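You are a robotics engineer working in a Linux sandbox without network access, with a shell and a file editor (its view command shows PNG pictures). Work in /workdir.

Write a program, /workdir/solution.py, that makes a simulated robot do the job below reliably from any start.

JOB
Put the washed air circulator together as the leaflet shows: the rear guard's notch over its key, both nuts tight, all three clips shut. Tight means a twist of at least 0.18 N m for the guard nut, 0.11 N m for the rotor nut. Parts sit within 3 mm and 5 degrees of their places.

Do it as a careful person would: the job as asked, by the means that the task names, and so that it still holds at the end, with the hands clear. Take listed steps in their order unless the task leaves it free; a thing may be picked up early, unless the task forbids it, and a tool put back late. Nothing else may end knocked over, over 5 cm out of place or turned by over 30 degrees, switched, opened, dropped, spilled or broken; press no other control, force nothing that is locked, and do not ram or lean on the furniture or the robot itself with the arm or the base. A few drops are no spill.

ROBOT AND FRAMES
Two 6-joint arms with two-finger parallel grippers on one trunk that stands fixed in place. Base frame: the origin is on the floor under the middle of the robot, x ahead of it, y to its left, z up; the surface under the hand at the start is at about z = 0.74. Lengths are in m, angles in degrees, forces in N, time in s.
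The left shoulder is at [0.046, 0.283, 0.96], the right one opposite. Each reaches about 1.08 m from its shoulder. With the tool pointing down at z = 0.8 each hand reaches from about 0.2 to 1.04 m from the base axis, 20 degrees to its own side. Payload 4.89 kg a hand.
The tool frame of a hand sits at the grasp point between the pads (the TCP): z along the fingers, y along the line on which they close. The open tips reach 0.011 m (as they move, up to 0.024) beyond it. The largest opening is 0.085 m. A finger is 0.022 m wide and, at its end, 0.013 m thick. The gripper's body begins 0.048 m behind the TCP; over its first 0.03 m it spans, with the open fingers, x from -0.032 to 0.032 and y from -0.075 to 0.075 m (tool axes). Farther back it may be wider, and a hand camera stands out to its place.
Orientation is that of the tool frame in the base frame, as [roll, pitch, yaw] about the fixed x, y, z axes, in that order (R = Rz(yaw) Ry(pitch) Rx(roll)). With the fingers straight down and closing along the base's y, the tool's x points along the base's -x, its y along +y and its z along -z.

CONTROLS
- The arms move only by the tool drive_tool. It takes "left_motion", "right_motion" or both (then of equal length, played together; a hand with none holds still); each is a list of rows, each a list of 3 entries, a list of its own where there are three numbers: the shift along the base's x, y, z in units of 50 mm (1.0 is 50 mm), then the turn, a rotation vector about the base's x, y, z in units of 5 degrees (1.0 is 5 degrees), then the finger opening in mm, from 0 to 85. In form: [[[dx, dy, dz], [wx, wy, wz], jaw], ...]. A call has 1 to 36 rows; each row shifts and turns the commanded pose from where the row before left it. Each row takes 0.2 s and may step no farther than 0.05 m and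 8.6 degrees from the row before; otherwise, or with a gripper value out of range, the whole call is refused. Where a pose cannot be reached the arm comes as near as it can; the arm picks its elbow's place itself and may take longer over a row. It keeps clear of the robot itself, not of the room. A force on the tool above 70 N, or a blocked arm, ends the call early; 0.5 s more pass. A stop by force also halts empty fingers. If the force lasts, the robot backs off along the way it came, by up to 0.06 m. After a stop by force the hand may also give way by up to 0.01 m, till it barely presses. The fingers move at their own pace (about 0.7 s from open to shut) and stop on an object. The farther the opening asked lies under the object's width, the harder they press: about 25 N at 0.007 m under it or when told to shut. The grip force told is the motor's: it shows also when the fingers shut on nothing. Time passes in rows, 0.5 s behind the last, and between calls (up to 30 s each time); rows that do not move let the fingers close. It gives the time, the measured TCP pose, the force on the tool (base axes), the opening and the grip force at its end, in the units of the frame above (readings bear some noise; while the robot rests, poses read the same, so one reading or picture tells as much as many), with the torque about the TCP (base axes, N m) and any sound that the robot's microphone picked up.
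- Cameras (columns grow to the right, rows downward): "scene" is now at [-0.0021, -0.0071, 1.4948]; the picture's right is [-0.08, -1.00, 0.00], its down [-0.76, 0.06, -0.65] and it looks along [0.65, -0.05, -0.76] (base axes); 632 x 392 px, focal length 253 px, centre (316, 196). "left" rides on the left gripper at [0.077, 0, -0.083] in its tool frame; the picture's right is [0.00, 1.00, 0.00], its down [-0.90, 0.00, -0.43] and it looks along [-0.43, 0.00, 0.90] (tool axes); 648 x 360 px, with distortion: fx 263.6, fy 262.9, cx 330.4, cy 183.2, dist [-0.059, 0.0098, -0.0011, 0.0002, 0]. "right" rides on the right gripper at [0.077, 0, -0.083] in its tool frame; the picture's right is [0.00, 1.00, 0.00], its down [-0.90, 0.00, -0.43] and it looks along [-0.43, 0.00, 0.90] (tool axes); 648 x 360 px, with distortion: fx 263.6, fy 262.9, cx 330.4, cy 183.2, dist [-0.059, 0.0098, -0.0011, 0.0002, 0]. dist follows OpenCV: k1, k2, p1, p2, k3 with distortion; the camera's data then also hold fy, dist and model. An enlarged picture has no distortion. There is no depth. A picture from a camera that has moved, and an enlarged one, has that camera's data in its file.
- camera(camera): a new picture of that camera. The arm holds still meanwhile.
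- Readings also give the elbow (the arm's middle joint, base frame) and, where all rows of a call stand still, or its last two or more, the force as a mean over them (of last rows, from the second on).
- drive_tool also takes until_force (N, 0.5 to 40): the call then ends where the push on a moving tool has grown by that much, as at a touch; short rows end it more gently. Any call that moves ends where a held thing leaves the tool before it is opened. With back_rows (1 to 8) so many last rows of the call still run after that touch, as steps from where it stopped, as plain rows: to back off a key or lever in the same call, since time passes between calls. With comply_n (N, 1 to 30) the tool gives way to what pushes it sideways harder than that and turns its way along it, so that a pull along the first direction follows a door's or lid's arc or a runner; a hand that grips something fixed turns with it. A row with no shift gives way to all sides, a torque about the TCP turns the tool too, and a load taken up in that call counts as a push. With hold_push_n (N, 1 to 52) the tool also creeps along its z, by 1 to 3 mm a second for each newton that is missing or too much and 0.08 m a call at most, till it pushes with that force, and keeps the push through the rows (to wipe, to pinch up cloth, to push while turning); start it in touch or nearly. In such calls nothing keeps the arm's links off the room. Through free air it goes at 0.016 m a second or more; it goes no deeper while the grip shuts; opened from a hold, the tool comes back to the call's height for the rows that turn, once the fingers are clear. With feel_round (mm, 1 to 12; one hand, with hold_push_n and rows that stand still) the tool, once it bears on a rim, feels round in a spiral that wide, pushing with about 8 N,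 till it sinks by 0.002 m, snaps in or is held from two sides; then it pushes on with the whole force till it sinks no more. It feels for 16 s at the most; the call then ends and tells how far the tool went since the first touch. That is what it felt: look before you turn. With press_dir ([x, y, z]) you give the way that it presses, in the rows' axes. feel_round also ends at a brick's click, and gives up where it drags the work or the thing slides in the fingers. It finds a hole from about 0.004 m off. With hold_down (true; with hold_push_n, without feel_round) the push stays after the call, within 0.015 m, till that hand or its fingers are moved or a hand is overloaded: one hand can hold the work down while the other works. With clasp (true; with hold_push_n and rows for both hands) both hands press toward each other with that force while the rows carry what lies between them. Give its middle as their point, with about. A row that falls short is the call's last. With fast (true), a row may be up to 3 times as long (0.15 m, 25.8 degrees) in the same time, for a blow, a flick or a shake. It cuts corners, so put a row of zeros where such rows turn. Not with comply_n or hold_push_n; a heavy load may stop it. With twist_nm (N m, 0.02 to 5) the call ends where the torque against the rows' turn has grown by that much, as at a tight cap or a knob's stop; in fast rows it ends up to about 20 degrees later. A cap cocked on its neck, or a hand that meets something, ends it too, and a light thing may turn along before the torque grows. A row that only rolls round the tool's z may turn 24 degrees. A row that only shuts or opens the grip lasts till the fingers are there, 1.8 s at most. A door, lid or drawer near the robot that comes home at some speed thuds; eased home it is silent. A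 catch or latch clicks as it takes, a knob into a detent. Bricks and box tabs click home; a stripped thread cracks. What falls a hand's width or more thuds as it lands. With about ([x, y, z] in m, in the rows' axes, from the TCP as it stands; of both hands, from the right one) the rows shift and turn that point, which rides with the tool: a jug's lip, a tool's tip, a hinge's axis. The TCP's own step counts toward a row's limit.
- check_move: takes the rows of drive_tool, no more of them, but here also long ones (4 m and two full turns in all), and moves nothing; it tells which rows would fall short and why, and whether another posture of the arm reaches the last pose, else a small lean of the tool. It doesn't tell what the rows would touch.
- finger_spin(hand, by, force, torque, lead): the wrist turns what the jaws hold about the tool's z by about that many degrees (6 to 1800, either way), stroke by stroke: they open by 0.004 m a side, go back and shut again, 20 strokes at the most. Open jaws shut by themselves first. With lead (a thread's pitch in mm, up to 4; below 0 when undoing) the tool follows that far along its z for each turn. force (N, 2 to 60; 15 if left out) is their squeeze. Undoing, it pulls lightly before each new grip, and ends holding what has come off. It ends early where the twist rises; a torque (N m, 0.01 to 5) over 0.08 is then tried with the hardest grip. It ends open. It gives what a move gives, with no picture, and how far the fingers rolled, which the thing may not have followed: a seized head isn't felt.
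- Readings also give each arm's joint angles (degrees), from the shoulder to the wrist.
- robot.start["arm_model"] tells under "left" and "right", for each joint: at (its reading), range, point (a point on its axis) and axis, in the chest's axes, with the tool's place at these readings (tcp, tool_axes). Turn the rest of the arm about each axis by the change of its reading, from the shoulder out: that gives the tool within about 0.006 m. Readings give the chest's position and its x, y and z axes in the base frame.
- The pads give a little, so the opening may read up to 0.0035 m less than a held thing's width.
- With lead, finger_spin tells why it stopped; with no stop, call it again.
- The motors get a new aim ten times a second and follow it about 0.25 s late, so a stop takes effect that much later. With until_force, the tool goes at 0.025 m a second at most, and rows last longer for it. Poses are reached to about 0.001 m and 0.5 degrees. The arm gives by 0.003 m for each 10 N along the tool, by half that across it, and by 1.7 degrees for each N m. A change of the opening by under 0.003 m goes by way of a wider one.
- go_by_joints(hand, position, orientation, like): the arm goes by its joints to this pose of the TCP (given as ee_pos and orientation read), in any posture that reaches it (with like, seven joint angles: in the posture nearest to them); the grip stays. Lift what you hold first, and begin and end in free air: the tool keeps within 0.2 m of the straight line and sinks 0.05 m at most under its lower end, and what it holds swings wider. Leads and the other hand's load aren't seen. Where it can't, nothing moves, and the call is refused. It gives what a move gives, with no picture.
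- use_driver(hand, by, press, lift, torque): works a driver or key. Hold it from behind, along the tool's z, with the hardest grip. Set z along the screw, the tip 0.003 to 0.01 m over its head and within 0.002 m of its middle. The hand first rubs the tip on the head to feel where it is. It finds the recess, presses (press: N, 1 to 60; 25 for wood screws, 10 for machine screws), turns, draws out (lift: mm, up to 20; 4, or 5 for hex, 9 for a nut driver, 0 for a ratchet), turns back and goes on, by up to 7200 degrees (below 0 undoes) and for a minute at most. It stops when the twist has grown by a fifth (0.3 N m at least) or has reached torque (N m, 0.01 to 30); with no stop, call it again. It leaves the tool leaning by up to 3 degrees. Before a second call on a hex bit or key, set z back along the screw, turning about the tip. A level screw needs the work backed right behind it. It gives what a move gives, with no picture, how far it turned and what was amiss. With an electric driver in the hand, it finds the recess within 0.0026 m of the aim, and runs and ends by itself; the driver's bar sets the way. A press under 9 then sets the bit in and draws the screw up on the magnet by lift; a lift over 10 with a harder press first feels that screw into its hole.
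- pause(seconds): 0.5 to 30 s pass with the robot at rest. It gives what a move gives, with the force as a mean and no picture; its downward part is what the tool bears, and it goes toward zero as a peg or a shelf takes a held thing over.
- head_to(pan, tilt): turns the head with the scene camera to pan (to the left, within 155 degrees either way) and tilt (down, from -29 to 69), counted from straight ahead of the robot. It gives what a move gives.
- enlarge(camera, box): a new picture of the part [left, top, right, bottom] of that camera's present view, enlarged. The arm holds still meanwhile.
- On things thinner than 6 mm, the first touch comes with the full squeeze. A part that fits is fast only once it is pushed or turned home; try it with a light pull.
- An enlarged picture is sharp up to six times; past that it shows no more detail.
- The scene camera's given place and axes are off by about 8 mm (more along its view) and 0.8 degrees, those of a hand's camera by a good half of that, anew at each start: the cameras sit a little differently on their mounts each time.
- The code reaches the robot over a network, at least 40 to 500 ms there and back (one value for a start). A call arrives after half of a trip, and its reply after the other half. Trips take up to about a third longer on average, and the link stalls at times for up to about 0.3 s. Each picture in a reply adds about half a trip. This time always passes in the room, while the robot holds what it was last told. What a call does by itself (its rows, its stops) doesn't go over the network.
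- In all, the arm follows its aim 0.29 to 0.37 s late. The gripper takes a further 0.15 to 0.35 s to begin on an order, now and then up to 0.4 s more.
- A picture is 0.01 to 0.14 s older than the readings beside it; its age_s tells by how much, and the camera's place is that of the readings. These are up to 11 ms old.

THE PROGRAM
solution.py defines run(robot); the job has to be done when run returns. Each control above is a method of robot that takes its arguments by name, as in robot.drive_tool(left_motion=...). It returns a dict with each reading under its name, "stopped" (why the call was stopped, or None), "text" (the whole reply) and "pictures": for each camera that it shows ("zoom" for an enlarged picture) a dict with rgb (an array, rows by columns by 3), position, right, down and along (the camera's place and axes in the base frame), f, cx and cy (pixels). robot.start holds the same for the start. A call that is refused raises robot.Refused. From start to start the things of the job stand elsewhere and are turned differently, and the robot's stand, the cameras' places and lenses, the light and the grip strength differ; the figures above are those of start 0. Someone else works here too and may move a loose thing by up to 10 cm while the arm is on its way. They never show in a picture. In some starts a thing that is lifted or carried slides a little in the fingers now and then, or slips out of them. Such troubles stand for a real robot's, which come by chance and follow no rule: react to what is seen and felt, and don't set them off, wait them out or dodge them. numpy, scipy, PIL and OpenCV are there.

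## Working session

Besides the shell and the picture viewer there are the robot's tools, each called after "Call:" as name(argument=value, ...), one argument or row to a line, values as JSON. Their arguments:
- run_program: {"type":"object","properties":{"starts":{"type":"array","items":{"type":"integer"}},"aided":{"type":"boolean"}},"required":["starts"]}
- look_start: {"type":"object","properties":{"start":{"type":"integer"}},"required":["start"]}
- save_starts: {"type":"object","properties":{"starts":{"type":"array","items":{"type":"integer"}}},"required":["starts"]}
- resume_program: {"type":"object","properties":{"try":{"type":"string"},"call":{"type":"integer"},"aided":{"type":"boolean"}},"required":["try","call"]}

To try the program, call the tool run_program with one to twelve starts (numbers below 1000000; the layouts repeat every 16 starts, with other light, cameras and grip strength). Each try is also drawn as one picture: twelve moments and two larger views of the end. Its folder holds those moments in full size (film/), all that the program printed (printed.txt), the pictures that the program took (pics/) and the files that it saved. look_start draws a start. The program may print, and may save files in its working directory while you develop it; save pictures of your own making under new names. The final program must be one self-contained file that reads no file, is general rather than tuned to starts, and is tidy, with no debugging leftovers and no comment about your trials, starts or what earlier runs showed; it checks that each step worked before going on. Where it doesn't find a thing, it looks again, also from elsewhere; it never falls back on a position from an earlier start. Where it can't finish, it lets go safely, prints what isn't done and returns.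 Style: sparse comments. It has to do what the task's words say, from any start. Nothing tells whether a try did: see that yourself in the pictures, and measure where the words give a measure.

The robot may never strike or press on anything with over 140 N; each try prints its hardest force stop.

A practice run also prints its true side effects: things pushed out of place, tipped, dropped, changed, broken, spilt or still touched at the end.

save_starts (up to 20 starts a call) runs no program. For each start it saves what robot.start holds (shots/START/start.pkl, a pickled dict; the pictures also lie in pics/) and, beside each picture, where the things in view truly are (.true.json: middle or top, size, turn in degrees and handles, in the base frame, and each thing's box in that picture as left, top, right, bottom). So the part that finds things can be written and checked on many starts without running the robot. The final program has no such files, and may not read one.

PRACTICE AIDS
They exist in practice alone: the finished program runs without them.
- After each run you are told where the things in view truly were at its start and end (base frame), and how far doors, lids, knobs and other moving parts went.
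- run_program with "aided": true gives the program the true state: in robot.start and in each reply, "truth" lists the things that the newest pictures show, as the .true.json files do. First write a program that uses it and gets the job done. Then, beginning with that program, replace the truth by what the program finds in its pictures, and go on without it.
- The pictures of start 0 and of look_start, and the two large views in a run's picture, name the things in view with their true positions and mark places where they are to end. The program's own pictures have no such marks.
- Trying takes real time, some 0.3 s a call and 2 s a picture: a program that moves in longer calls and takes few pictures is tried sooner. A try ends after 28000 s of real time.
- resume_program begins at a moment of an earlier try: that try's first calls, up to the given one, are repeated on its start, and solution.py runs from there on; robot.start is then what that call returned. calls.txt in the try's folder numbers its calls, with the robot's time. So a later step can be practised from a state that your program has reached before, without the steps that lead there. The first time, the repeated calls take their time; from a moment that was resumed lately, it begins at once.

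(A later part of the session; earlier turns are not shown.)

```bash
cd /workdir && cat src/b_vision.py
```

```text
# ---------------------------------------------------------------- cameras

def ramp(value, low, high):
    return np.clip((value - low) / (high - low), 0, 1)


def box_corners(xs, ys, zs):
    return grid(xs, ys, zs).T


def finger_hulls(gap):
    """Convex pieces of both fingers in the tool frame."""
    tip, h = fingertip(gap), gap / 2
    knuckle = box_corners((-0.014, 0.014), (h + 0.002, h + 0.024), (tip - 0.056, tip - 0.04))
    hulls = [box_corners((-0.0115, 0.0115), (h - 0.0005, h + 0.008), (tip - 0.04, tip + 0.0005)),
             box_corners((-0.008, 0.008), (h, h + 0.014), (tip - 0.045, tip - 0.003)),
             np.vstack([knuckle, box_corners((-0.02, 0.02), (0.008, 0.03), (-0.075,))]),
             box_corners((-0.008, 0.008), (h + 0.01, h + 0.04), (tip - 0.06, tip - 0.04)),
             box_corners((-0.012, 0.012), (0.045, 0.08), (-0.075, -0.04))]
    return hulls + [hull * [1, -1, 1] for hull in hulls]


class Camera:
    """A hand's camera, with the correction of its mount and the colour in which it sees the table."""

    def __init__(self, arm, picture):
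        self.arm, self.first = arm, picture
        self.fix = np.zeros(6)
        self.calibrated = False
        self.grey = None
        axes = Rotation.from_matrix(np.array([picture[k] for k in ("right", "down", "along")]).T).as_matrix()
        self.mount_p = arm.R.T @ (picture["position"] - arm.p)
        self.mount_R = arm.R.T @ axes

    def shoot(self):
        name = self.arm.name
        return View(self, self.arm.robot.camera(camera=name)["pictures"][name])

    def enlarge(self, points):
        """An enlarged picture that holds these points."""
        arm = self.arm
        axes = arm.R @ self.mount_R
        here = dict(self.first, position=arm.p + arm.R @ self.mount_p,
                    right=axes[:, 0], down=axes[:, 1], along=axes[:, 2])
        uv = View(self, here).project(points)
        size = np.array(self.first["rgb"].shape[1::-1])
        low = np.clip(uv.min(0), 0, size - 40)
        high = np.clip(uv.max(0), low + 40, size)
        box = [int(v) for v in (*low, *high)]
        return View(self, arm.robot.enlarge(camera=arm.name, box=box)["pictures"]["zoom"])


class View:
    """One picture with the place it was taken from."""

    def __init__(self, camera, picture):
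        self.camera, self.rgb, self.gap = camera, np.asarray(picture["rgb"]), camera.arm.gap
        self.axes = Rotation.from_matrix(np.array([picture[k] for k in ("right", "down", "along")]).T).as_matrix()
        self.position = np.array(picture["position"], float)
        self.tool_R = self.axes @ camera.mount_R.T
        self.tool_p = self.position - self.tool_R @ camera.mount_p
        self.focal = np.array([picture["f"], picture.get("fy", picture["f"])])
        self.centre = np.array([picture["cx"], picture["cy"]]) - 0.5
        self.dist = picture.get("dist")
        self.layers = {}

    def pose(self, fix=None):
        fix = self.camera.fix if fix is None else fix
        return self.position + self.axes @ fix[:3], self.axes @ turn(fix[3:])

    def project(self, points, fix=None):
        position, axes = self.pose(fix)
        q = (points - position) @ axes
        n = q[..., :2] / np.maximum(q[..., 2:], 0.005)
        if self.dist is not None:
            k1, k2, p1, p2, k3 = self.dist
            x, y = n[..., 0], n[..., 1]
            r = np.minimum(x * x + y * y, 3.0)
            n = n * (1 + r * (k1 + r * (k2 + r * k3)))[..., None]
            n = n + (r < 3.0)[..., None] * np.stack([2 * p1 * x * y + p2 * (r + 2 * x * x),
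                                                     p1 * (r + 2 * y * y) + 2 * p2 * x * y], -1)
        return self.centre + self.focal * n

    def covered(self, hulls):
        """Mask of the pixels that these convex bodies hide."""
        mask = np.zeros(self.rgb.shape[:2], np.uint8)
        position, axes = self.pose()
        for hull in hulls:
            ends = hull[:, None] + (hull[None] - hull[:, None]) * np.linspace(0, 0.5, 4)[:, None, None, None]
            points = ends.reshape(-1, 3) if len(hull) <= 16 else hull
            points = points[(points - position) @ axes[:, 2] > 0.01]
            if len(points) > 2:
                uv = np.clip(self.project(points), -5000, 5000).astype(np.int32)
                cv2.fillConvexPoly(mask, cv2.convexHull(uv), 1)
        return mask

    def layer(self, name):
        if name not in self.layers:
            self.layers[name] = self._layer(name).astype(np.float32)
        return self.layers[name]

    def _layer(self, name):
        if name == "open":
            return 1 - self.covered([self.tool_p + h @ self.tool_R.T for h in finger_hulls(self.gap)])
        if name == "colour":
            grey = self.camera.grey
            return cv2.GaussianBlur(self.rgb.astype(np.float32), (0, 0), 0.6) / grey
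        if name.startswith("not "):
            return 1 - self.layer(name[4:])
        red, green, blue = self.layer("colour").transpose(2, 0, 1)
        light = (red + green + blue) / 3
        if name == "light":
            return light
        if name == "shade":
            return np.log(light + 0.1) * -0.7
        if name == "green":
            return green - red
        if name == "red":
            return (red - blue) / (light + 0.3)
        if name == "cream":
            return 3 * np.minimum(self.layer("red"), 0.3 - self.layer("red")).clip(-0.1, 0.12) + 0.4 * light
        cool, warm = (green - red) / (light + 0.1), (red - blue) / (light + 0.1)
        if name == "teal":
            return ramp(cool, 0.12, 0.25)
        if name == "orange":
            return ramp(warm, 0.35, 0.55)
        if name == "white":
            return ramp(light, 1.08, 1.3) * ramp(warm, 0.45, 0.3) * ramp(cool, 0.25, 0.12)
        if name == "dark":
            return ramp(light, 0.85, 0.55) * ramp(np.hypot(cool, warm), 0.25, 0.15)
        return ramp(np.hypot(cool, warm), 0.13, 0.07) * ramp(light, 0.45, 0.6) * ramp(light, 1.45, 1.25)

    def sample(self, image, uv):
        """Values at these pixels; NaN outside the picture."""
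        if isinstance(image, str):
            image = self.layer(image)
        flat = uv.reshape(-1, 2)
        values = ndimage.map_coordinates(image, [flat[:, 1], flat[:, 0]], order=1, cval=np.nan)
        return values.reshape(uv.shape[:-1])

    def seen(self, name, points):
        """Values of a layer at these points; NaN where the fingers or the frame hide them."""
        uv = self.project(points)
        return np.where(self.sample("open", uv) > 0.99, self.sample(name, uv), np.nan)


# ---------------------------------------------------------------- searching the table

def disc(inner, outer, z):
    points = grid(*[np.arange(-outer, outer + 1e-6, max(outer / 40, 0.001))] * 2, [z]).T
    reach = norm(points[:, :2])
    return points[(reach >= inner) & (reach <= outer)]


class Chart:
    """What several views show together on level planes over the table."""

    def __init__(self, views, hidden=(), cell=0.004, centre=(0.8, 0.0), half=(0.64, 0.8)):
        self.views, self.cell = views, cell
        xs, ys = (c + np.arange(-h, h, cell) for c, h in zip(centre, half))
        self.xy = np.stack(np.meshgrid(xs, ys, indexing="ij"), -1)
        self.open = [v.layer("open") * (1 - v.covered(hidden)) for v in views]
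        self.planes, self.maps = {}, {}

    def plane(self, name, z):
        """The mean of a layer on the plane z above the table, and where some view sees that plane."""
        z = round(z, 3)
        if z not in self.maps:
            points = np.dstack([self.xy, np.full(self.xy.shape[:2], TABLE + z)])
            uvs = [v.project(points).astype(np.float32) for v in self.views]
            weights = [cv2.remap(free, uv, None, cv2.INTER_LINEAR) for free, uv in zip(self.open, uvs)]
            self.maps[z] = uvs, weights
        if (name, z) not in self.planes:
            uvs, weights = self.maps[z]
            total = sum(w * cv2.remap(v.layer(name), uv, None, cv2.INTER_LINEAR)
                        for v, uv, w in zip(self.views, uvs, weights))
            cover = sum(weights)
            self.planes[name, z] = total / np.maximum(cover, 1), np.minimum(cover, 1)
        return self.planes[name, z]

    def score(self, template, yaw=0.0):
        """For each place, how well the template's patches (layer, points, floor, full) show there."""
        score = 1.0
        for name, points, floor, full in template:
            cells = np.round((points @ spin(yaw).T)[:, :2] / self.cell).astype(int)
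            half = abs(cells).max()
            kernel = np.zeros((2 * half + 1,) * 2, np.float32)
            np.add.at(kernel, tuple((cells + half).T), 1 / len(cells))
            value, cover = (cv2.filter2D(m, -1, kernel, borderType=cv2.BORDER_CONSTANT)
                            for m in self.plane(name, points[0, 2]))
            score = score * (floor + (1 - floor) * np.clip(value / np.maximum(cover, 0.5) / full, 0, 1))
        return score

    def peaks(self, score, count=3, apart=0.04):
        """The best places as (score, point on the table)."""
        score, found = cv2.GaussianBlur(score, (0, 0), 1), []
        for _ in range(count):
            cell = np.unravel_index(score.argmax(), score.shape)
            near = norm(self.xy - self.xy[cell]) < apart
            top = near & (score >= 0.9 * score[cell])
            found.append((score[cell], np.append(self.xy[top].mean(0), TABLE)))
            score[near] = 0
        return found


# ---------------------------------------------------------------- fitting outlines

class Edge:
    """An outline of a part. Of each sample's alternatives the outermost shows; the layer falls across it."""

    def __init__(self, points, outward, layer, reach=1.0, weight=1.0, either_way=False):
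        self.points, self.outward = points, outward
        self.along = np.cross(UP, outward)
        self.layer, self.reach, self.weight, self.either_way = layer, reach, weight, either_way


def ring(profile, layer, inner=False, samples=72, **kwargs):
    out = radial(np.arange(samples) * 360.0 / samples)
    points = np.stack([r * out + z * UP for r, z in profile], 1)
    return Edge(points, -out if inner else out, layer, **kwargs)


def strip(corners, layer, turns=(0,), spacing=0.003, **kwargs):
    """Straight edges through corners that run anticlockwise round the part, repeated at these turns."""
    corners, points, along = np.array(corners, float), [], []
    for a, b in zip(corners, corners[1:]):
        n = max(1, round(norm(b - a) / spacing))
        points.append(a + np.outer((np.arange(n) + 0.5) / n, b - a))
        along.append(np.tile(unit(b - a), (n, 1)))
    points, along = (np.vstack([np.vstack(v) @ spin(t).T for t in turns]) for v in (points, along))
    edge = Edge(points[:, None], unit(np.cross(along, UP)), layer, **kwargs)
    edge.along = along
    return edge


def silhouette(view, edge, p, R, fix=None):
    """The edge's samples as the view shows them: model points, pixels, normals and pixels per metre."""
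    points = p + edge.points @ R.T
    uv = view.project(points, fix)
    along = unit(view.project(points[:, 0] + 1e-4 * edge.along @ R.T, fix) - uv[:, 0])
    normal = along[:, ::-1] * [1, -1]
    normal *= np.sign(dot(view.project(points[:, 0] + 1e-4 * edge.outward @ R.T, fix) - uv[:, 0], normal))[:, None]
    index = np.arange(len(uv)), dot(uv, normal[:, None]).argmax(1)
    scale = view.focal[0] / np.maximum((points[index] - view.position) @ view.axes[:, 2], 0.02)
    return edge.points[index], uv[index], normal, scale


def sweep(view, edges, p, R, places, axes, blur=0.0005):
    """Of these poses near (p, R), the one at which the outlines show best."""
    total = np.zeros(len(places))
    for edge in edges:
        own, _, normal, scale = silhouette(view, edge, p, R)
        sigma = max(1.0, blur * np.median(scale))
        smooth = cv2.GaussianBlur(view.layer(edge.layer), (0, 0), sigma)
        smooth[cv2.erode(view.layer("open"), np.ones((5, 5))) < 1] = np.nan
        uv = view.project(places[:, None] + own @ axes.swapaxes(-1, -2))
        fall = view.sample(smooth, uv - sigma * normal) - view.sample(smooth, uv + sigma * normal)
        fall = np.nan_to_num(abs(fall) if edge.either_way else fall)
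        total += edge.weight * np.tanh(fall / 0.12).sum(1)
    best = total.argmax()
    return places[best], axes[best] if axes.ndim == 3 else axes


def trace(view, edge, p, R, reach, fix=None):
    """Seeks the edge near its expected place: model points, found pixels, normals per metre, and found flags."""
    own, uv, normal, scale = silhouette(view, edge, p, R, fix)
    along = normal[:, ::-1] * [1, -1]
    span = max(2.5, min(reach, edge.reach) * np.median(scale))
    blur = max(1.0, span / 8)
    offsets = np.arange(-span - 2 * blur, span + 2 * blur, 0.5)
    line = uv[:, None] + normal[:, None] * offsets[:, None]
    values = sum(view.sample(edge.layer, line + s * along[:, None]) for s in (-1.5, 0, 1.5)) / 3
    values[~(view.sample("open", line) > 0.99)] = np.nan
    fall = -ndimage.gaussian_filter1d(values, 2 * blur, axis=1, order=1, truncate=2.0) * 5 * blur
    visible = ~np.isnan(fall[:, len(offsets) // 2])
    fall = np.nan_to_num(abs(fall) if edge.either_way else fall, nan=9.0)
    peak = (fall[:, 1:-1] >= fall[:, :-2]) & (fall[:, 1:-1] >= fall[:, 2:]) & (fall[:, 1:-1] < 9)
    rank = np.where(peak & (abs(offsets[1:-1]) <= span), fall[:, 1:-1] * (1 - 0.4 * (offsets[1:-1] / span) ** 2), 0)
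    i, j = np.arange(len(uv)), rank.argmax(1) + 1
    before, top, after = fall[i, j - 1], fall[i, j], fall[i, j + 1]
    shift = offsets[j] + 0.25 * (before - after) / np.minimum(before - 2 * top + after, -1e-9)
    found = rank.max(1) > 0.05
    return own[visible], (uv + normal * shift[:, None])[visible], (normal / scale[:, None])[visible], found[visible]


ON_TABLE = np.array([0.02, 0.02, 1e-5, 1e-4, 1e-4, 0.3])
LOOSE = np.array([0.01, 0.01, 0.01, 0.2, 0.2, 0.3])
MOUNT_DOUBT = np.array([0.004, 0.004, 0.006, 0.008, 0.008, 0.008])


def fit(views, edges, p, R, doubt=ON_TABLE, reach=0.008, finest=0.0012, calibrate=False):
    """Fits a part's pose, and on request the camera's mount, to its outlines.

    Returns the pose, the share of each edge that was found where expected, and the mount's correction.
    """
    x = np.zeros(12)
    x[6:] = views[0].camera.fix
    spread = np.r_[doubt, MOUNT_DOUBT]
    free = np.arange(12 if calibrate else 6)

    def state(x):
        return p + x[:3], turn(x[3:6]) @ R, x[6:] if calibrate else None

    def misses(x, traces):
        q, A, fix = state(x)
        return [dot(view.project(q + own @ A.T, fix) - uv, normal) for view, _, own, uv, normal, _ in traces]

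    for window in [w for w in (0.016, 0.008, 0.008, 0.004, 0.003, 0.002, 0.0012, 0.0012) if finest <= w <= reach]:
        traces = [(v, e, *trace(v, e, *state(x)[:2], window, state(x)[2])) for v in views for e in edges]
        weight = np.concatenate([e.weight * found * (1.0 if window <= e.reach else 0.1)
                                 for _, e, _, _, _, found in traces])
        for _ in range(4):
            miss = np.concatenate(misses(x, traces))
            slope = np.stack([(np.concatenate(misses(x + 1e-6 * np.eye(12)[k], traces)) - miss) / 1e-6
                              for k in free], 1)
            w = weight / (1 + (miss / (0.25 * window)) ** 2) / 0.001 ** 2
            normal = slope.T @ (w[:, None] * slope) + np.diag(spread[free] ** -2.0)
            x[free] -= np.linalg.solve(normal, slope.T @ (w * miss) + x[free] / spread[free] ** 2)
    hits = [(t[1], t[5] & (abs(m) < 0.0007)) for t, m in zip(traces, misses(x, traces))]
    shares = [sum(h.sum() for f, h in hits if f is e) / max(sum(len(h) for f, h in hits if f is e), 12) for e in edges]
    return *state(x)[:2], np.array(shares), x[6:]
```

```bash
cd /workdir && cat src/d_parts.py
```

```text
# ---------------------------------------------------------------- the things on the table

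GUARD_SEAT = 0.105
SHAFT_TOP = 0.169
CLIP_TURNS = (0, 120, 240)
BLADE = np.array([(18.1, -32.0, 3.6), (24.6, -41.7, 3.3), (36.5, -50.3, 3.7), (51.4, -48.2, 4.8), (64.9, -34.5, 6.7),
                  (70.3, -21.5, 8.9), (73.2, -6.9, 11.1), (69.7, 10.2, 13.7), (59.8, 17.4, 14.6),
                  (46.1, 13.9, 14.8), (27.3, 5.0, 14.9)]) / 1000


def sector(radii, bearings, z):
    r, a = grid(radii, bearings)
    return r[:, None] * radial(a) + z * UP


def thrice(points):
    return np.vstack([points @ spin(t).T for t in CLIP_TURNS])


class Thing:
    """A thing's pose (the middle of its underside) and its shape as upright cylinders (x, y, radius, low, high)."""
    name = ""
    solids = ()
    edges = ()
    template = ()
    marks = ()

    def __init__(self):
        self.p, self.R = None, np.eye(3)
        self.in_hand = None
        solids = np.array(self.solids)
        self.radius, self.height = (norm(solids[:, :2]) + solids[:, 2]).max(), solids[:, 4].max()

    @property
    def yaw(self):
        return yaw_of(self.R)

    def distance(self, points):
        q = ((points - self.p) @ self.R)[..., None, :]
        solids = np.array(self.solids)
        side = norm(q[..., :2] - solids[:, :2]) - solids[:, 2]
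        above = np.maximum(solids[:, 3] - q[..., 2], q[..., 2] - solids[:, 4])
        outside = np.hypot(np.maximum(side, 0), np.maximum(above, 0))
        return (outside + np.minimum(np.maximum(side, above), 0)).min(-1)

    def hulls(self, margin=0.0):
        out = radial(np.arange(0, 360, 20.0))
        return [self.p + np.vstack([(x, y, z) + (r + margin) * out for z in (low, high)]) @ self.R.T
                for x, y, r, low, high in self.solids]

    def balls_in_hand(self):
        p, R = self.in_hand
        balls = []
        for x, y, r, low, high in self.solids:
            size = min(r, (high - low) / 2)
            rim = (r - size) * radial(np.arange(0, 360, 24.0 if r > 0.04 else 90.0)) + (x, y, (low + high) / 2)
            balls.append(np.c_[p + rim @ R.T, np.full(len(rim), size)])
        return np.vstack(balls)

    def find_turn(self, views):
        """Turns the model to where its marks show best."""
        turns = spin(np.arange(0.0, 360.0, 1.5))
        total = 0
        for layer, points in self.marks:
            places = self.p + points @ (self.R @ turns).swapaxes(1, 2)
            values = np.hstack([view.seen(layer, places) for view in views])
            total = total + np.nansum(values, 1) / np.maximum(np.isfinite(values).sum(1), 0.3 * values.shape[1])
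        self.R = self.R @ turns[ndimage.gaussian_filter1d(total, 1.5, mode="wrap").argmax()]


class Motor(Thing):
    """Its x axis points to the key."""
    name = "motor"
    solids = [(0, 0, 0.075, 0, 0.02), (0, 0, 0.05, 0, 0.106), (0, 0, 0.014, 0.106, SHAFT_TOP)]
    boss = [(0.0139, 0.1061), (0.0135, 0.1227)]
    collar = ring([(0.007, 0.128)], "light", samples=36, reach=0.002)
    edges = [ring([(0.0739, 0.002), (0.075, 0.0132)], "green"), ring(boss, "not green"), collar,
             strip([(0.0148, -0.0027, 0.108), (0.0195, -0.0027, 0.108), (0.0195, 0.0027, 0.108),
                    (0.0148, 0.0027, 0.108)], "red", spacing=0.0008, reach=0.003)]
    template = [("teal", disc(0, 0.07, 0.012), 0, 1), ("teal", disc(0.02, 0.036, 0.105), 0, 1),
                ("not teal", disc(0.085, 0.11, 0.0), 0, 1)]
    marks = [("orange", sector((0.0155, 0.017, 0.0185), (-7, -3.5, 0, 3.5, 7), 0.108))]
    spot = np.array([0.0, 0.0, 0.19])


class RearGuard(Thing):
    """Its x axis points to the notch and to one clip."""
    name = "rear guard"
    solids = [(0, 0, 0.092, 0.014, 0.042), (0, 0, 0.066, 0, 0.014), (-0.092, 0, 0.022, 0.03, 0.04)]
    solids += [(*0.106 * radial(t)[:2], 0.015, 0.032, 0.048) for t in CLIP_TURNS]
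    rim = [ring([(0.0912, 0.035), (0.0917, 0.0419)], "light"),
           ring([(0.086, 0.0354), (0.0852, 0.042)], "light", inner=True, reach=0.003, weight=0.5)]
    clips = [strip([(0.101, -0.0085, 0.0365), (0.118, -0.0085, 0.0365)], "shade", CLIP_TURNS, 0.002, reach=0.004),
             strip([(0.118, 0.0085, 0.0365), (0.101, 0.0085, 0.0365)], "shade", CLIP_TURNS, 0.002, reach=0.004)]
    plate = [ring([(0.0397, 0.001), (0.0398, 0.0036)], "light"),
             ring([(0.0152, 0.0002), (0.0145, 0.0035)], "light", inner=True, samples=48, reach=0.004)]
    edges = rim + plate + clips
    template = [("white", disc(0.018, 0.038, 0.003), 0, 0.9), ("white", disc(0.084, 0.092, 0.04), 0.1, 0.5),
                ("not white", disc(0.048, 0.075, 0.02), 0, 0.8), ("plain", disc(0.1, 0.115, 0.02), 0.1, 0.7)]
    marks = [("dark", thrice(sector((0.102, 0.108, 0.114), (-3, 0, 3), 0.038))),
             ("teal", sector((0.104, 0.106, 0.108), np.arange(172, 189, 2), 0.035)),
             ("not white", sector((0.0165, 0.018), (-6, 0, 6), 0.002))]
    spot = np.array([0.01, 0.0, 0.21])
    width = 0.0065


class GuardNut(Thing):
    name = "guard nut"
    solids = [(0, 0, 0.0225, 0, 0.015)]
    edges = [ring([(0.021, 0.015)], "shade", either_way=True),
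             ring([(0.0128, 0.015)], "shade", inner=True, either_way=True),
             ring([(0.0216, 0.0), (0.0212, 0.015)], "shade", weight=0.5)]
    template = [("dark", disc(0, 0.021, 0.008), 0, 0.8), ("not dark", disc(0.032, 0.045, 0.0), 0, 1),
                ("plain", disc(0.032, 0.05, 0.0), 0, 0.9)]
    spot = np.array([0.0, 0.0, 0.1])
    width, grip_low = 0.045, 0.0045
    pitch, twist = 1.5, 0.25
    entry, rest, seat = 0.125, 0.1165, 0.1085


class Rotor(Thing):
    name = "rotor"
    solids = [(0, 0, 0.073, 0, 0.016), (0, 0, 0.018, 0, 0.028)]
    edges = [strip(BLADE, "red", CLIP_TURNS),
             ring([(0.0044, 0.028)], "light", inner=True, samples=24, reach=0.003, weight=2)]
    template = [("orange", disc(0, 0.022, 0.018), 0, 0.9), ("orange", disc(0.035, 0.068, 0.01), 0, 0.5),
                ("not orange", disc(0.08, 0.1, 0.01), 0, 1), ("plain", disc(0.08, 0.1, 0.0), 0.2, 0.8)]
    marks = [("orange", thrice(sector((0.035, 0.05, 0.06), np.arange(-52, 13, 4), 0.01))),
             ("not orange", thrice(sector((0.035, 0.05, 0.06), np.arange(22, 57, 4), 0.01)))]
    spot = np.array([0.0, 0.0, 0.12])
    width, grip_low = 0.0352, 0.017
    entry, seat = SHAFT_TOP, 0.128


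class RotorNut(Thing):
    name = "rotor nut"
    solids = [(0, 0, 0.0145, 0, 0.021)]
    edges = [ring([(0.014, 0.0003), (0.0138, 0.0171), (0.0116, 0.0206)], "cream")]
    template = [("white", disc(0, 0.012, 0.016), 0, 0.7), ("not white", disc(0.022, 0.034, 0.016), 0, 1),
                ("plain", disc(0.025, 0.042, 0.0), 0, 0.9)]
    spot = np.array([0.0, 0.0, 0.1])
    width, grip_low = 0.0275, 0.006
    pitch, twist = 1.25, 0.17
    entry, rest, seat = SHAFT_TOP, 0.1638, 0.156


class FrontGuard(Thing):
    name = "front guard"
    solids = [(0, 0, 0.092, 0, 0.022), (0, 0, 0.078, 0.02, 0.044), (0, 0, 0.022, 0.044, 0.059)]
    edges = [ring([(0.0903, 0.0061), (0.0913, 0.012)], "light", reach=0.004),
             ring([(0.0217, 0.0466), (0.0216, 0.0563), (0.0193, 0.0592)], "green")]
    template = [("teal", disc(0, 0.018, 0.056), 0, 0.8), ("not teal", disc(0.032, 0.06, 0.05), 0, 1),
                ("white", disc(0.082, 0.091, 0.012), 0.1, 0.5), ("not white", disc(0.1, 0.115, 0.01), 0.1, 0.8)]
    spot = np.array([0.005, 0.0, 0.16])
    width, grip_low = 0.0424, 0.047
    entry, seat = 0.147, 0.141


def on_board(across, up):
    """Points of the leaflet's leaning face."""
    x, v = grid(across, up)
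    return np.c_[x, 0.505 * v, 0.863 * v]


class Leaflet(Thing):
    """Its origin is the middle of its lower front edge; y points to its back."""
    name = "leaflet"
    solids = [(0, 0.1, 0.235, 0, 0.265)]
    corners = np.vstack([box_corners((-0.21, 0.21), (0, 0.193), (0,)),
                         box_corners((-0.21, 0.21), (0.155, 0.193), (0.265,))])
    edges = [strip(on_board((-0.21, 0.21), (0.002,)), "light", spacing=0.01),
             strip(on_board((0.21,), (0.002, 0.3)), "light", spacing=0.01),
             strip(on_board((-0.21,), (0.3, 0.002)), "light", spacing=0.01)]
    across = np.arange(-0.2, 0.201, 0.02)
    template = [("white", on_board(across, (0.012,)), 0, 0.7),
                ("white", on_board(across, (0.135,)), 0.2, 0.6),
                ("plain", box_corners(across, (-0.015, -0.03), (0,)), 0, 0.8),
                ("not white", box_corners((-0.235, -0.25), (0, 0.015), (0.01,)), 0.2, 1),
                ("not white", box_corners((0.235, 0.25), (0, 0.015), (0.01,)), 0.2, 1),
                ("teal", on_board((-0.17, -0.157, -0.144), (0.166,)), 0.2, 0.6),
                ("teal", on_board((0.03, 0.045, 0.06), (0.038,)), 0.2, 0.6)]

    def distance(self, points):
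        x, y, z = np.moveaxis((points - self.p) @ self.R, -1, 0)
        section = np.max([0.505 * z - 0.863 * y, -y, y - 0.193, z - 0.265], 0)
        end = abs(x) - 0.21
        return np.hypot(np.maximum(section, 0), np.maximum(end, 0)) + np.minimum(np.maximum(section, end), 0)

    def hulls(self, margin=0.0):
        grown = self.corners + margin * np.sign(self.corners - [0, 0.1, 0]) * [1, 0.3, 1]
        return [self.p + grown @ self.R.T]


class Room:
    """The table and what is known to stand on it."""

    def __init__(self):
        self.things = []

    def placed(self, skip=()):
        return [t for t in self.things if t.p is not None and t.in_hand is None and t not in skip]

    def clearance(self, centres, radii, skip=(), table=True):
        distance = centres[..., 2] - TABLE if table else np.ones(centres.shape[:-1])
        for thing in self.placed(skip):
            distance = np.minimum(distance, thing.distance(centres))
        return (distance - radii).min(-1)


def table_colour(views, centre):
    """The commonest colour on the table round this point."""
    pixels = []
    for view in views:
        uv = view.project(centre + disc(0.09, 0.15, -centre[2] + TABLE)[::5])
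        column, row = uv[view.sample("open", uv) > 0.99].astype(int).T
        pixels.append(view.rgb[row, column])
    pixels = np.vstack(pixels).astype(float)
    colour = np.median(pixels, 0)
    for _ in range(4):
        colour = np.median(pixels[norm(pixels / colour - 1) <= np.percentile(norm(pixels / colour - 1), 60)], 0)
    return colour.astype(np.float32)


def find_leaflet(views, leaflet):
    chart = Chart(views, cell=0.01)
    score, yaw = max((chart.score(leaflet.template, yaw).max(), yaw) for yaw in range(0, 360, 4))
    if score < 0.12:
        return False
    _, p = chart.peaks(chart.score(leaflet.template, yaw), 1)[0]
    leaflet.p, leaflet.R = fit(views, leaflet.edges, p, spin(yaw), reach=0.016, finest=0.004)[:2]
    return True
```

```bash
cd /workdir && cat dev/off.py dev/t3.py dev/collect_tail.py
```

```text
import pickle,glob,sys,time,types
from PIL import Image
import os
for f in sorted(glob.glob('src/[a-d]*.py')):exec(compile(open(f).read(),f,'exec'))
np.set_printoptions(precision=4,suppress=True,linewidth=170)
def load(s):
    D=pickle.load(open(f'data/{s}.pkl','rb'));cams={};V=[]
    for l in D['log']:
        if l['arm'] not in cams:
            a=types.SimpleNamespace(p=l['p'],R=l['R'],gap=l['gap'],name=l['arm']);cams[l['arm']]=Camera(a,l['pic'])
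        c=cams[l['arm']];c.arm.gap=l['gap'];v=View(c,l['pic']);v.tag=l['tag'];v.name=l['arm'];v.truth={t['name']:t for t in l['truth']};V.append(v)
    return D['T'],cams,V
STARTS=sorted(int(os.path.basename(f)[:-4]) for f in glob.glob('data/*.pkl'))
def grey_from(T,cams,V):
    m=np.array([*T['circulator motor']['centre'][:2],TABLE])
    for n,c in cams.items():
        px=[]
        for v in V:
            if v.camera is c and v.tag in('survey','start'):
                uv=v.project(m+disc(.09,.15,0)[::7]);ok=v.sample('open',uv)>.99
                px.append(v.rgb[uv[ok,1].astype(int),uv[ok,0].astype(int)])
        px=np.vstack(px).astype(float);g=np.median(px,0)
        for _ in range(4):g=px[norm(px/g-1)<.25].mean(0)
        c.grey=g.astype(np.float32)
def draw(v,edges,p,R,reach=.0012,fix=None):
    im=v.rgb.copy()
    for e in edges:
        own,uv,n,f=trace(v,e,p,R,reach,fix)
        for a in v.project(p+own@R.T,fix):cv2.circle(im,tuple(np.round(a).astype(int)),1,(255,255,0),-1)
        for a in uv[f]:cv2.circle(im,tuple(np.round(a).astype(int)),0,(255,0,0),-1)
    return im
def sheet(ims,n,f='pics/m.png',s=1):
    h=max(i.shape[0] for i in ims);w=max(i.shape[1] for i in ims)
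    W=np.zeros((h*((len(ims)+n-1)//n),w*n,3),np.uint8)
    for k,i in enumerate(ims):
        if i.ndim==2:i=np.dstack([np.clip(np.nan_to_num(i)*255,0,255)]*3)
        W[h*(k//n):h*(k//n)+i.shape[0],w*(k%n):w*(k%n)+i.shape[1]]=i
    Image.fromarray(cv2.resize(W,None,fx=s,fy=s,interpolation=cv2.INTER_AREA)).save(f)
def loadc(s):
    T,cams,V=load(s);C,P=pickle.load(open('dev/cal.pkl','rb'))[s]
    for n,c in cams.items():c.fix,c.grey=C[n]
    return T,cams,V,P
def rectify(v,o,ex,ey,hx,hy,res):
    X,Y=np.meshgrid(np.arange(-hx,hx,res),-np.arange(-hy,hy,res))
    uv=v.project(o+X[...,None]*ex+Y[...,None]*ey).astype(np.float32)
    return cv2.remap(v.rgb,uv,None,cv2.INTER_CUBIC)
def gridlines(im,res,step,hx,hy):
    im=im.copy()
    for k in range(-30,31):
        x=int(round((hx+k*step)/res));y=int(round((hy-k*step)/res));c=(255,0,0) if k==0 else (0,0,255) if k%5==0 else (255,255,255)
        if 0<=x<im.shape[1]:im[::4,x]=c
        if 0<=y<im.shape[0]:im[y,::4]=c
    return im
exec(open('dev/off.py').read())
NM={'motor':'circulator motor','rear guard':'rear wire guard','front guard':'front wire guard'}
ims=[]
for s in STARTS:
    t0=time.time()
    T,cams,V=load(s);sv=[v for v in V if v.tag in('survey','start')]
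    for c in cams.values():c.grey=np.median([np.median(v.rgb.reshape(-1,3),0) for v in sv if v.camera is c],0).astype(np.float32)
    m=Motor();ch=Chart(sv);pk=ch.peaks(ch.score(m.template),2,.1);m.p=pk[0][1]
    for c in cams.values():c.grey=table_colour([v for v in sv if v.camera is c],m.p)
    for v in sv:v.layers={}
    out=[f'{s}']
    lf=Leaflet();ok=find_leaflet(sv,lf);t=T['leaflet']
    ch=Chart(sv,cell=.01);sc=[ch.score(lf.template,y).max() for y in np.arange(0,360,4)];far=[a for a,y in zip(sc,np.arange(0,360,4)) if abs(wrap(y-lf.yaw))>20]
    out.append(f'leaf {max(sc):.2f}/{max(far):.2f}')
    hid=lf.hulls(.01)+m.hulls(.003)
    for P in (FrontGuard(),Rotor(),RearGuard(),GuardNut(),RotorNut()):
        ch=Chart(sv,hid);S=ch.score(P.template)
        pk=ch.peaks(S,2,max(.04,P.radius));n=NM.get(P.name,P.name)
        tp=np.array(T[n]['centre']) if n in T else np.array([.928,.21,0])
        if P.name=='rear guard':tp=tp+.0095*radial(T[n]['yaw']-90)
        out.append(f'{P.name[:7]} {pk[0][0]:.2f}/{pk[1][0]:.2f} {norm(pk[0][1][:2]-tp[:2])*1e3:.0f}')
        P.p=pk[0][1]
        if P.marks:P.find_turn(sv);out[-1]+=f' y{wrap(P.yaw-T[n]["yaw"]+90*(P.name!="rotor"),120 if P.name=="rotor" else 360):.0f}'
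        if 'nut' in P.name:
            out[-1]+=str(pk[1][1][:2].round(2))
            if s in(0,29,22):ims+=[S,ch.plane('plain',0)[0]]
        hid=hid+P.hulls(.003)
    print(' | '.join(out))
sheet(ims,4)
import pickle
class Camera:
    def __init__(s,arm,pic):
        s.arm=arm;s.pic=pic
        A=np.array([pic['right'],pic['down'],pic['along']]).T
        s.mR=arm.R.T@A;s.mp=arm.R.T@(np.array(pic['position'])-arm.p)
    def box(s,c,r,z0,z1):
        a=s.arm;P=np.vstack([c+r*radial(np.arange(0,360,20.))+UP*z for z in (z0,z1)])
        q=((P-a.p)@a.R-s.mp)@s.mR;n=q[:,:2]/q[:,2:];k=s.pic['dist'];r2=(n*n).sum(1,keepdims=True)
        uv=n*(1+k[0]*r2+k[1]*r2*r2)*s.pic['f']+[s.pic['cx'],s.pic['cy']]
        lo=np.clip(uv.min(0),0,[648,360]);hi=np.clip(uv.max(0),0,[648,360])
        return [int(v) for v in (*lo,*hi)]
class Room:
    def __init__(s):s.cyl=[];s.leaf=None
    def clearance(s,c,r,skip,table=True):
        d=c[...,2]-TABLE
        for x,y,rad,h in s.cyl:
            d=np.minimum(d,np.hypot(np.maximum(np.hypot(c[...,0]-x,c[...,1]-y)-rad,0),np.maximum(c[...,2]-TABLE-h,0)))
        if s.leaf is not None:
            q=(c-[*s.leaf[:2],TABLE])@spin(s.leaf[2])
            f=-(q[...,1]+.0965)*.863+q[...,2]*.505
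            d=np.minimum(d,np.max([f,abs(q[...,0])-.21,q[...,1]-.0965,q[...,2]-.265],0))
        return (d-r).min(-1)
def run(robot):
    room=Room();arms=[Arm(robot,n,room) for n in ('left','right')]
    T={};log=[]
    def keep(a,r,tag):
        for t in r['truth']:T[t['name']]=t
        pic=r['pictures'].get('zoom') if 'zoom' in r['pictures'] else r['pictures'][a.name]
        log.append(dict(arm=a.name,tag=tag,pic={k:v for k,v in pic.items()},p=a.p,R=a.R,gap=a.gap,truth=r['truth']))
    for a in arms:keep(a,robot.start,'start')
    for a in arms:a.move([a.p[0],a.p[1],1.16])
    for x,y,z,lean in ((.48,.25,1.25,0),(.64,.16,1.25,10),(.80,.25,1.2,20)):
        for a in arms:
            a.travel([x,y*a.side,z],tool_axes(0,lean,0));keep(a,robot.camera(camera=a.name),'survey')
    for a in arms:a.park()
    for n,t in T.items():
        if n=='leaflet':room.leaf=(*t['centre'][:2],t['yaw'])
        elif 'clip' not in n and 'size' in t:room.cyl.append((*t['centre'][:2],max(t['size'][:2])/2+.01,t['size'][2]))
    print('leaf',room.leaf)
    def pos(n):return np.array([*T[n]['centre'][:2],TABLE])
    for a in arms:
        m=pos('circulator motor');spot=np.array([0,0,.12]);tg=m+UP*.125
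        c0=a.sight(tg,spot,yaws=[0])[0];print(a.name,'motor cost',c0)
        if c0<90:
            for kw in (dict(yaws=[0]),dict(yaws=[-100]),dict(yaws=[-30],leans=range(25,56,5),ways=[-60,-45,-30]),dict(yaws=[30],leans=range(25,56,5),ways=[60,45,30]),dict(yaws=[100])):
                c,p,R=a.sight(tg,spot,**kw)
                if np.isfinite(c):
                    a.travel(p,R);keep(a,robot.enlarge(camera=a.name,box=a.camera.box(m,.085,0,.11)),'motor')
        for n,h,r,spot in (('rear wire guard',.03,.135,(.01,0,.2)),('guard nut',.01,.04,(0,0,.09)),('rotor nut',.01,.035,(0,0,.09)),('rotor',.02,.085,(0,0,.11)),('front wire guard',.05,.105,(.005,0,.13))):
            if n not in T:print('missing',n);continue
            cs=[b.sight(pos(n)+UP*h,np.array(spot)) for b in arms]
            c,p,R=cs[arms.index(a)]
            if np.isfinite(c) and c<=min(x[0] for x in cs):
                a.travel(p,R);keep(a,robot.camera(camera=a.name),n+' wide');keep(a,robot.enlarge(camera=a.name,box=a.camera.box(pos(n),r,0,h)),n)
                print(a.name,n,round(c),np.round(a.p-p,4))
        a.park()
    pickle.dump(dict(log=log,T=T,start={k:v for k,v in robot.start.items() if k!='pictures'}),open('data.pkl','wb'))
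```

View /workdir/start0/pics/000_scene.png

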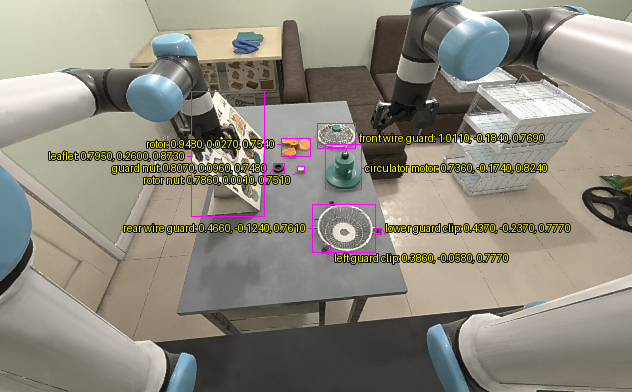

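```bash
cd /workdir && ls runs runs/017_start18 runs/017_start18/* | head -120; cat dev/x0.py dev/e7.py dev/e8.py dev/e9.py; cat dev/t2.py
```

```text
runs/017_start18/calls.txt
runs/017_start18/data.pkl
runs/017_start18/film.png
runs/017_start18/printed.txt
runs/017_start18/solution.py

runs:
002_start3
003_start3
004_start3
005_start3
006_start3
007_start3
008_start3
009_start3
010_start3
011_start3
012_start3
013_start3
014_start3
015_start3
016_start0
016_start1
017_start18
017_start19
017_start20
017_start21
017_start22
017_start23
017_start24
017_start25
017_start26
017_start27
017_start28
017_start29

runs/017_start18:
calls.txt
data.pkl
film
film.png
pics
printed.txt
solution.py

runs/017_start18/film:
00_0s.png
01_5s.png
02_12s.png
03_28s.png
04_37s.png
05_45s.png
06_53s.png
07_58s.png
08_68s.png
09_87s.png
10_92s.png
11_96s.png

runs/017_start18/pics:
000_left.json
000_left.png
000_right.json
000_right.png
000_scene.json
000_scene.png
004_left.json
004_left.png
007_right.json
007_right.png
009_left.json
009_left.png
012_right.json
012_right.png
014_left.json
014_left.png
016_right.json
016_right.png
022_zoom.json
022_zoom.png
024_zoom.json
024_zoom.png
027_zoom.json
027_zoom.png
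029_zoom.json
029_zoom.png
032_zoom.json
032_zoom.png
034_left.json
034_left.png
035_zoom.json
035_zoom.png
038_left.json
038_left.png
039_zoom.json
039_zoom.png
043_zoom.json
043_zoom.png
046_zoom.json
046_zoom.png
048_zoom.json
048_zoom.png
051_zoom.json
051_zoom.png
053_zoom.json
053_zoom.png
056_right.json
056_right.png
057_zoom.json
057_zoom.png
059_right.json
059_right.png
060_zoom.json
060_zoom.png
063_right.json
063_right.png
064_zoom.json
064_zoom.png
import numpy as np, pickle
from scipy.spatial.transform import Rotation as Rot
def ori(yaw=0,lean=0,az=0):
    R=Rot.from_euler('z',yaw,degrees=True).as_matrix()@np.diag([-1.,1,-1])
    a=np.radians(az)
    return Rot.from_rotvec(np.radians(lean)*np.array([np.sin(a),-np.cos(a),0])).as_matrix()@R
class H:
    def __init__(s,robot,hand):
        s.r=robot;s.h=hand;s.upd(robot.start);s.jaw=min(85,s.gap*1000)
    def upd(s,r):
        h=s.h
        if h+'_ee_pos' in r:
            s.p=np.array(r[h+'_ee_pos']);s.R=Rot.from_euler('xyz',r[h+'_orientation'],degrees=True).as_matrix()
            s.gap=r[h+'_finger_gap'];s.f=np.array(r[h+'_force']);s.tq=np.array(r[h+'_ft_torque']);s.last=r
        return r
    def show(s,t=''):
        r=s.last;h=s.h
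        print(t,'t',r['clock'],s.p,r[h+'_orientation'],'F',s.f,'T',s.tq,'gap',s.gap,r[h+'_grasp_force'],r[h+'_joint angles'],r['stopped'],{k:v for k,v in r.items() if not k.startswith(('left','right','chest','head','text','pict','truth','clock','stopped','arm_model'))})
    def move(s,p=None,R=None,jaw=None,step=.04,ang=8,d=None,hold=0,**k):
        if d is not None:p=s.p+d
        p=s.p if p is None else np.array(p,float);R=s.R if R is None else R
        if jaw is not None:s.jaw=jaw
        dp=p-s.p;w=Rot.from_matrix(R@s.R.T).as_rotvec(degrees=True)
        n=max(1,int(np.ceil(max(np.linalg.norm(dp)/step,np.linalg.norm(w)/ang))))
        rows=[[list(dp/n/.05),list(w/n/5),float(s.jaw)]]*n+[[[0,0,0],[0,0,0],float(s.jaw)]]*hold
        while rows:
            r=s.upd(s.r.drive_tool(**{s.h+'_motion':rows[:36]},**k));rows=rows[36:]
            if r['stopped']:break
        return r
    def grip(s,jaw):
        s.jaw=jaw
        return s.upd(s.r.drive_tool(**{s.h+'_motion':[[[0,0,0],[0,0,0],float(jaw)]]}))
    def cam(s):
        return s.r.camera(camera=s.h)
    def zoom(s,P,rad):
        C=s.p+s.R@[.077,0,-.083]
        v=s.R.T@(np.array(P)-C)
        x=v[1];y=v@[-.902,0,-.431];z=v@[-.431,0,.902]
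        u=330.4+263.6*x/z;w=183.2+263*y/z;k=263*rad/z
        b=[max(0,u-k*1.8),max(0,w-k),min(648,u+k*1.8),min(360,w+k)]
        return s.r.enlarge(camera=s.h,box=[int(a) for a in b])
    def view(s,P,dist,R,off=0):
        a=np.radians(25.5-off)
        d=R@np.array([-np.sin(a),0,np.cos(a)])
        C=np.array(P)-d*dist
        s.move(C-R@[.077,0,-.083],R);s.show('view')
def T(robot,name):
    for t in robot.start['truth']:
        if t['name']==name:return t
def tr(r,*names):
    print('   TRUTH',[(x['name'],x['centre'],x.get('yaw'),x.get('tilt'),x.get('now')) for x in r['truth'] if any(n in x['name'] for n in names)])
def exact(L,p,R,tol=.0004):
    for i in range(5):
        L.move(p,R,step=.02)
        if np.linalg.norm((L.p-p)[:2])<tol:break
def Rz(a):return Rot.from_euler('z',a,degrees=True).as_matrix()
def run(robot):
    L=H(robot,'left');Rr=H(robot,'right');m=np.array([.6860,.0794,0])
    L.move([.7,.2,1.05],ori());L.move([.6,.45,1.05],ori())
    n=np.array([.8840,-.1041,0])
    Rr.move([.8,-.15,.95],jaw=50);Rr.move(n+[0,0,.82],ori());exact(Rr,n+[0,0,.795],ori());Rr.move(n+[0,0,.7825],step=.004,until_force=3);Rr.grip(0);Rr.show('grip')
    rel=Rr.p-n-[0,0,.74];rel[1]=0
    Rr.move([.84,-.1,.97],step=.02);Rr.move(m+rel+[0,0,.92],step=.02);Rr.show('over');tr(Rr.cam(),'rotor')
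    if Rr.gap<.03:return
    exact(Rr,m+rel+[0,0,.914],ori());Rr.show()
    Rr.move(d=[0,0,-.05],step=.002,until_force=3);Rr.show('down');print(Rr.p[2]-rel[2]);tr(Rr.cam(),'rotor')
    if Rr.p[2]-rel[2]>.88:
        Rr.move(hold=2,hold_push_n=6,feel_round=3);Rr.show('feel');print(Rr.p[2]-rel[2])
        Rr.move(d=[0,0,-.05],step=.002,until_force=3);Rr.show('down');print(Rr.p[2]-rel[2]);tr(Rr.cam(),'rotor')
    Rr.grip(50);Rr.move(d=[0,0,.08]);tr(Rr.cam(),'rotor','motor');Rr.move([.55,-.3,1.05])
    n=np.array([.878,.025,0])
    L.move([.8,.2,.97],jaw=45);L.move(n+[-.02,0,.9]);L.zoom(n+[0,0,.75],.03);L.move(n+[0,0,.8]);exact(L,n+[0,0,.785],ori());L.move(n+[0,0,.770],step=.004,until_force=3);L.grip(0);L.show('grip')
    rel=L.p-n-[0,0,.74];rel[1]=0
    L.move([.85,.03,.96],step=.02);L.move(m+rel+[0,0,.92],step=.02);L.show('over');tr(L.zoom(L.p-[0,0,.018],.025),'rotor')
    if L.gap<.02:return
    exact(L,m+rel+[0,0,.914],ori());L.show()
    L.move(d=[0,0,-.02],step=.002,until_force=3);L.show('down');print(L.p[2]-rel[2]);tr(L.cam(),'rotor')
    L.move(hold=4,hold_push_n=4);L.show('push');print(L.p[2]-rel[2])
    r=L.upd(robot.finger_spin(hand='left',by=720,lead=1.25,torque=.15));L.show('spin');tr(L.cam(),'rotor','motor')
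def run(robot):
    L=H(robot,'left');Rr=H(robot,'right');m=np.array([.6863,.0794,0])
    for i in range(4):
        r=L.upd(robot.finger_spin(hand='left',by=720,lead=1.0,torque=.16));L.show('spin');tr(L.cam(),'rotor','motor')
        if r['stopped']:break
    L.move(d=[0,0,.08]);L.cam()
    L.move([.6,.45,1.05],ori())
    n=np.array([.711,-.22,0])
    Rr.move(n+[0,0,.95],ori(),jaw=65);Rr.move(n+[0,0,.83]);exact(Rr,n+[0,0,.82],ori());Rr.move(n+[0,0,.809],step=.004,until_force=3);Rr.grip(0);Rr.show('grip')
    rel=Rr.p-n-[0,0,.74];rel[1]=0
    Rr.move(d=[0,0,.2],step=.02);Rr.move(m+rel+[0,0,.93],step=.02);Rr.show('over');tr(Rr.cam(),'front')
    if Rr.gap<.03:return
    exact(Rr,m+rel+[0,0,.9],ori());Rr.show();Rr.cam()
    Rr.move(d=[0,0,-.03],step=.002,until_force=3);Rr.show('down');print(Rr.p[2]-rel[2]);tr(Rr.cam(),'front')
    Rr.grip(65);Rr.move(d=[0,0,.08]);tr(Rr.cam(),'front','motor','clip');Rr.move([.55,-.3,1.05])
def run(robot):
    L=H(robot,'left');m=np.array([.6863,.0794,0])
    for a,yaw,jaw in ((-5,-5,14),(115,115,0)):
        e=np.array([np.cos(np.radians(a)),np.sin(np.radians(a)),0]);R=ori(yaw)
        P=m+e*.121+[0,0,.8765+.024]
        L.move(P+[0,0,.09],R,jaw=32);L.move(P+[0,0,.02]);L.cam();exact(L,P+[0,0,.02],R);L.move(P,step=.003,until_force=3);L.show('down')
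        L.grip(jaw);L.show('grip');L.cam()
        for th in (20,40,55,70,80,90,100):
            t=np.radians(th)
            L.move(P+.019*(e*(np.cos(t)-1)+[0,0,np.sin(t)]),step=.003,hold=3);r=L.last
            print(th,'gap',L.gap,r['left_grasp_force'],'Fr %.1f Fz %.1f'%(np.dot(r['left_mean force'],e),r['left_mean force'][2]),{k:v for k,v in r.items() if not k.startswith(('left','right','chest','head','text','pict','truth','clock'))},[(x['name'][:5],x.get('now',x['centre'])) for x in r['truth'] if 'clip' in x['name'] or 'motor' in x['name']])
        L.cam();L.grip(32);L.move(d=[0,0,.08]);tr(L.cam(),'clip','motor','front')
exec(open('dev/off.py').read())
rot=[];key=[];leaf=[];clip=[]
for s in STARTS:
    T,cams,V,P=loadc(s)
    v=[v for v in V if v.tag=='rotor'][0];y=T['rotor']['yaw']
    for k in range(3):rot.append(rectify(v,P['rotor']+UP*.012,radial(y+120*k),radial(y+120*k+90),.08,.08,.00025))
    y=T['circulator motor']['yaw']-90
    for v in [v for v in V if v.tag=='motor']:
        if dot(unit((v.position-P['motor'])*[1,1,0]),radial(y))>-.3:key.append(rectify(v,P['motor']+UP*.108+.016*radial(y),radial(y),radial(y+90),.016,.016,.00005))
    y=T['rear wire guard']['yaw']-90;v=[v for v in V if v.tag=='rear wire guard'][0]
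    clip.append(rectify(v,P['rear wire guard']+UP*.038,radial(y),radial(y+90),.128,.128,.0004))
    if 'leaflet' in T:
        t=T['leaflet'];y=t['yaw'];e=radial(y+90);up=unit(e*.155+UP*.265)
        for v in [v for v in V if v.tag=='survey' and v.name=='right'][1:2]:leaf.append(rectify(v,np.array([*t['centre'][:2],TABLE])-.0965*e+up*.15,radial(y),up,.24,.24,.00075))
md=lambda a:np.median(a,0).astype(np.uint8)
sheet([gridlines(md(rot),.00025,.01,.08,.08),gridlines(md(key),.00005,.002,.016,.016),gridlines(md(clip),.0004,.01,.128,.128)]+[gridlines(l,.00075,.05,.24,.24) for l in leaf[:3]],3)
```

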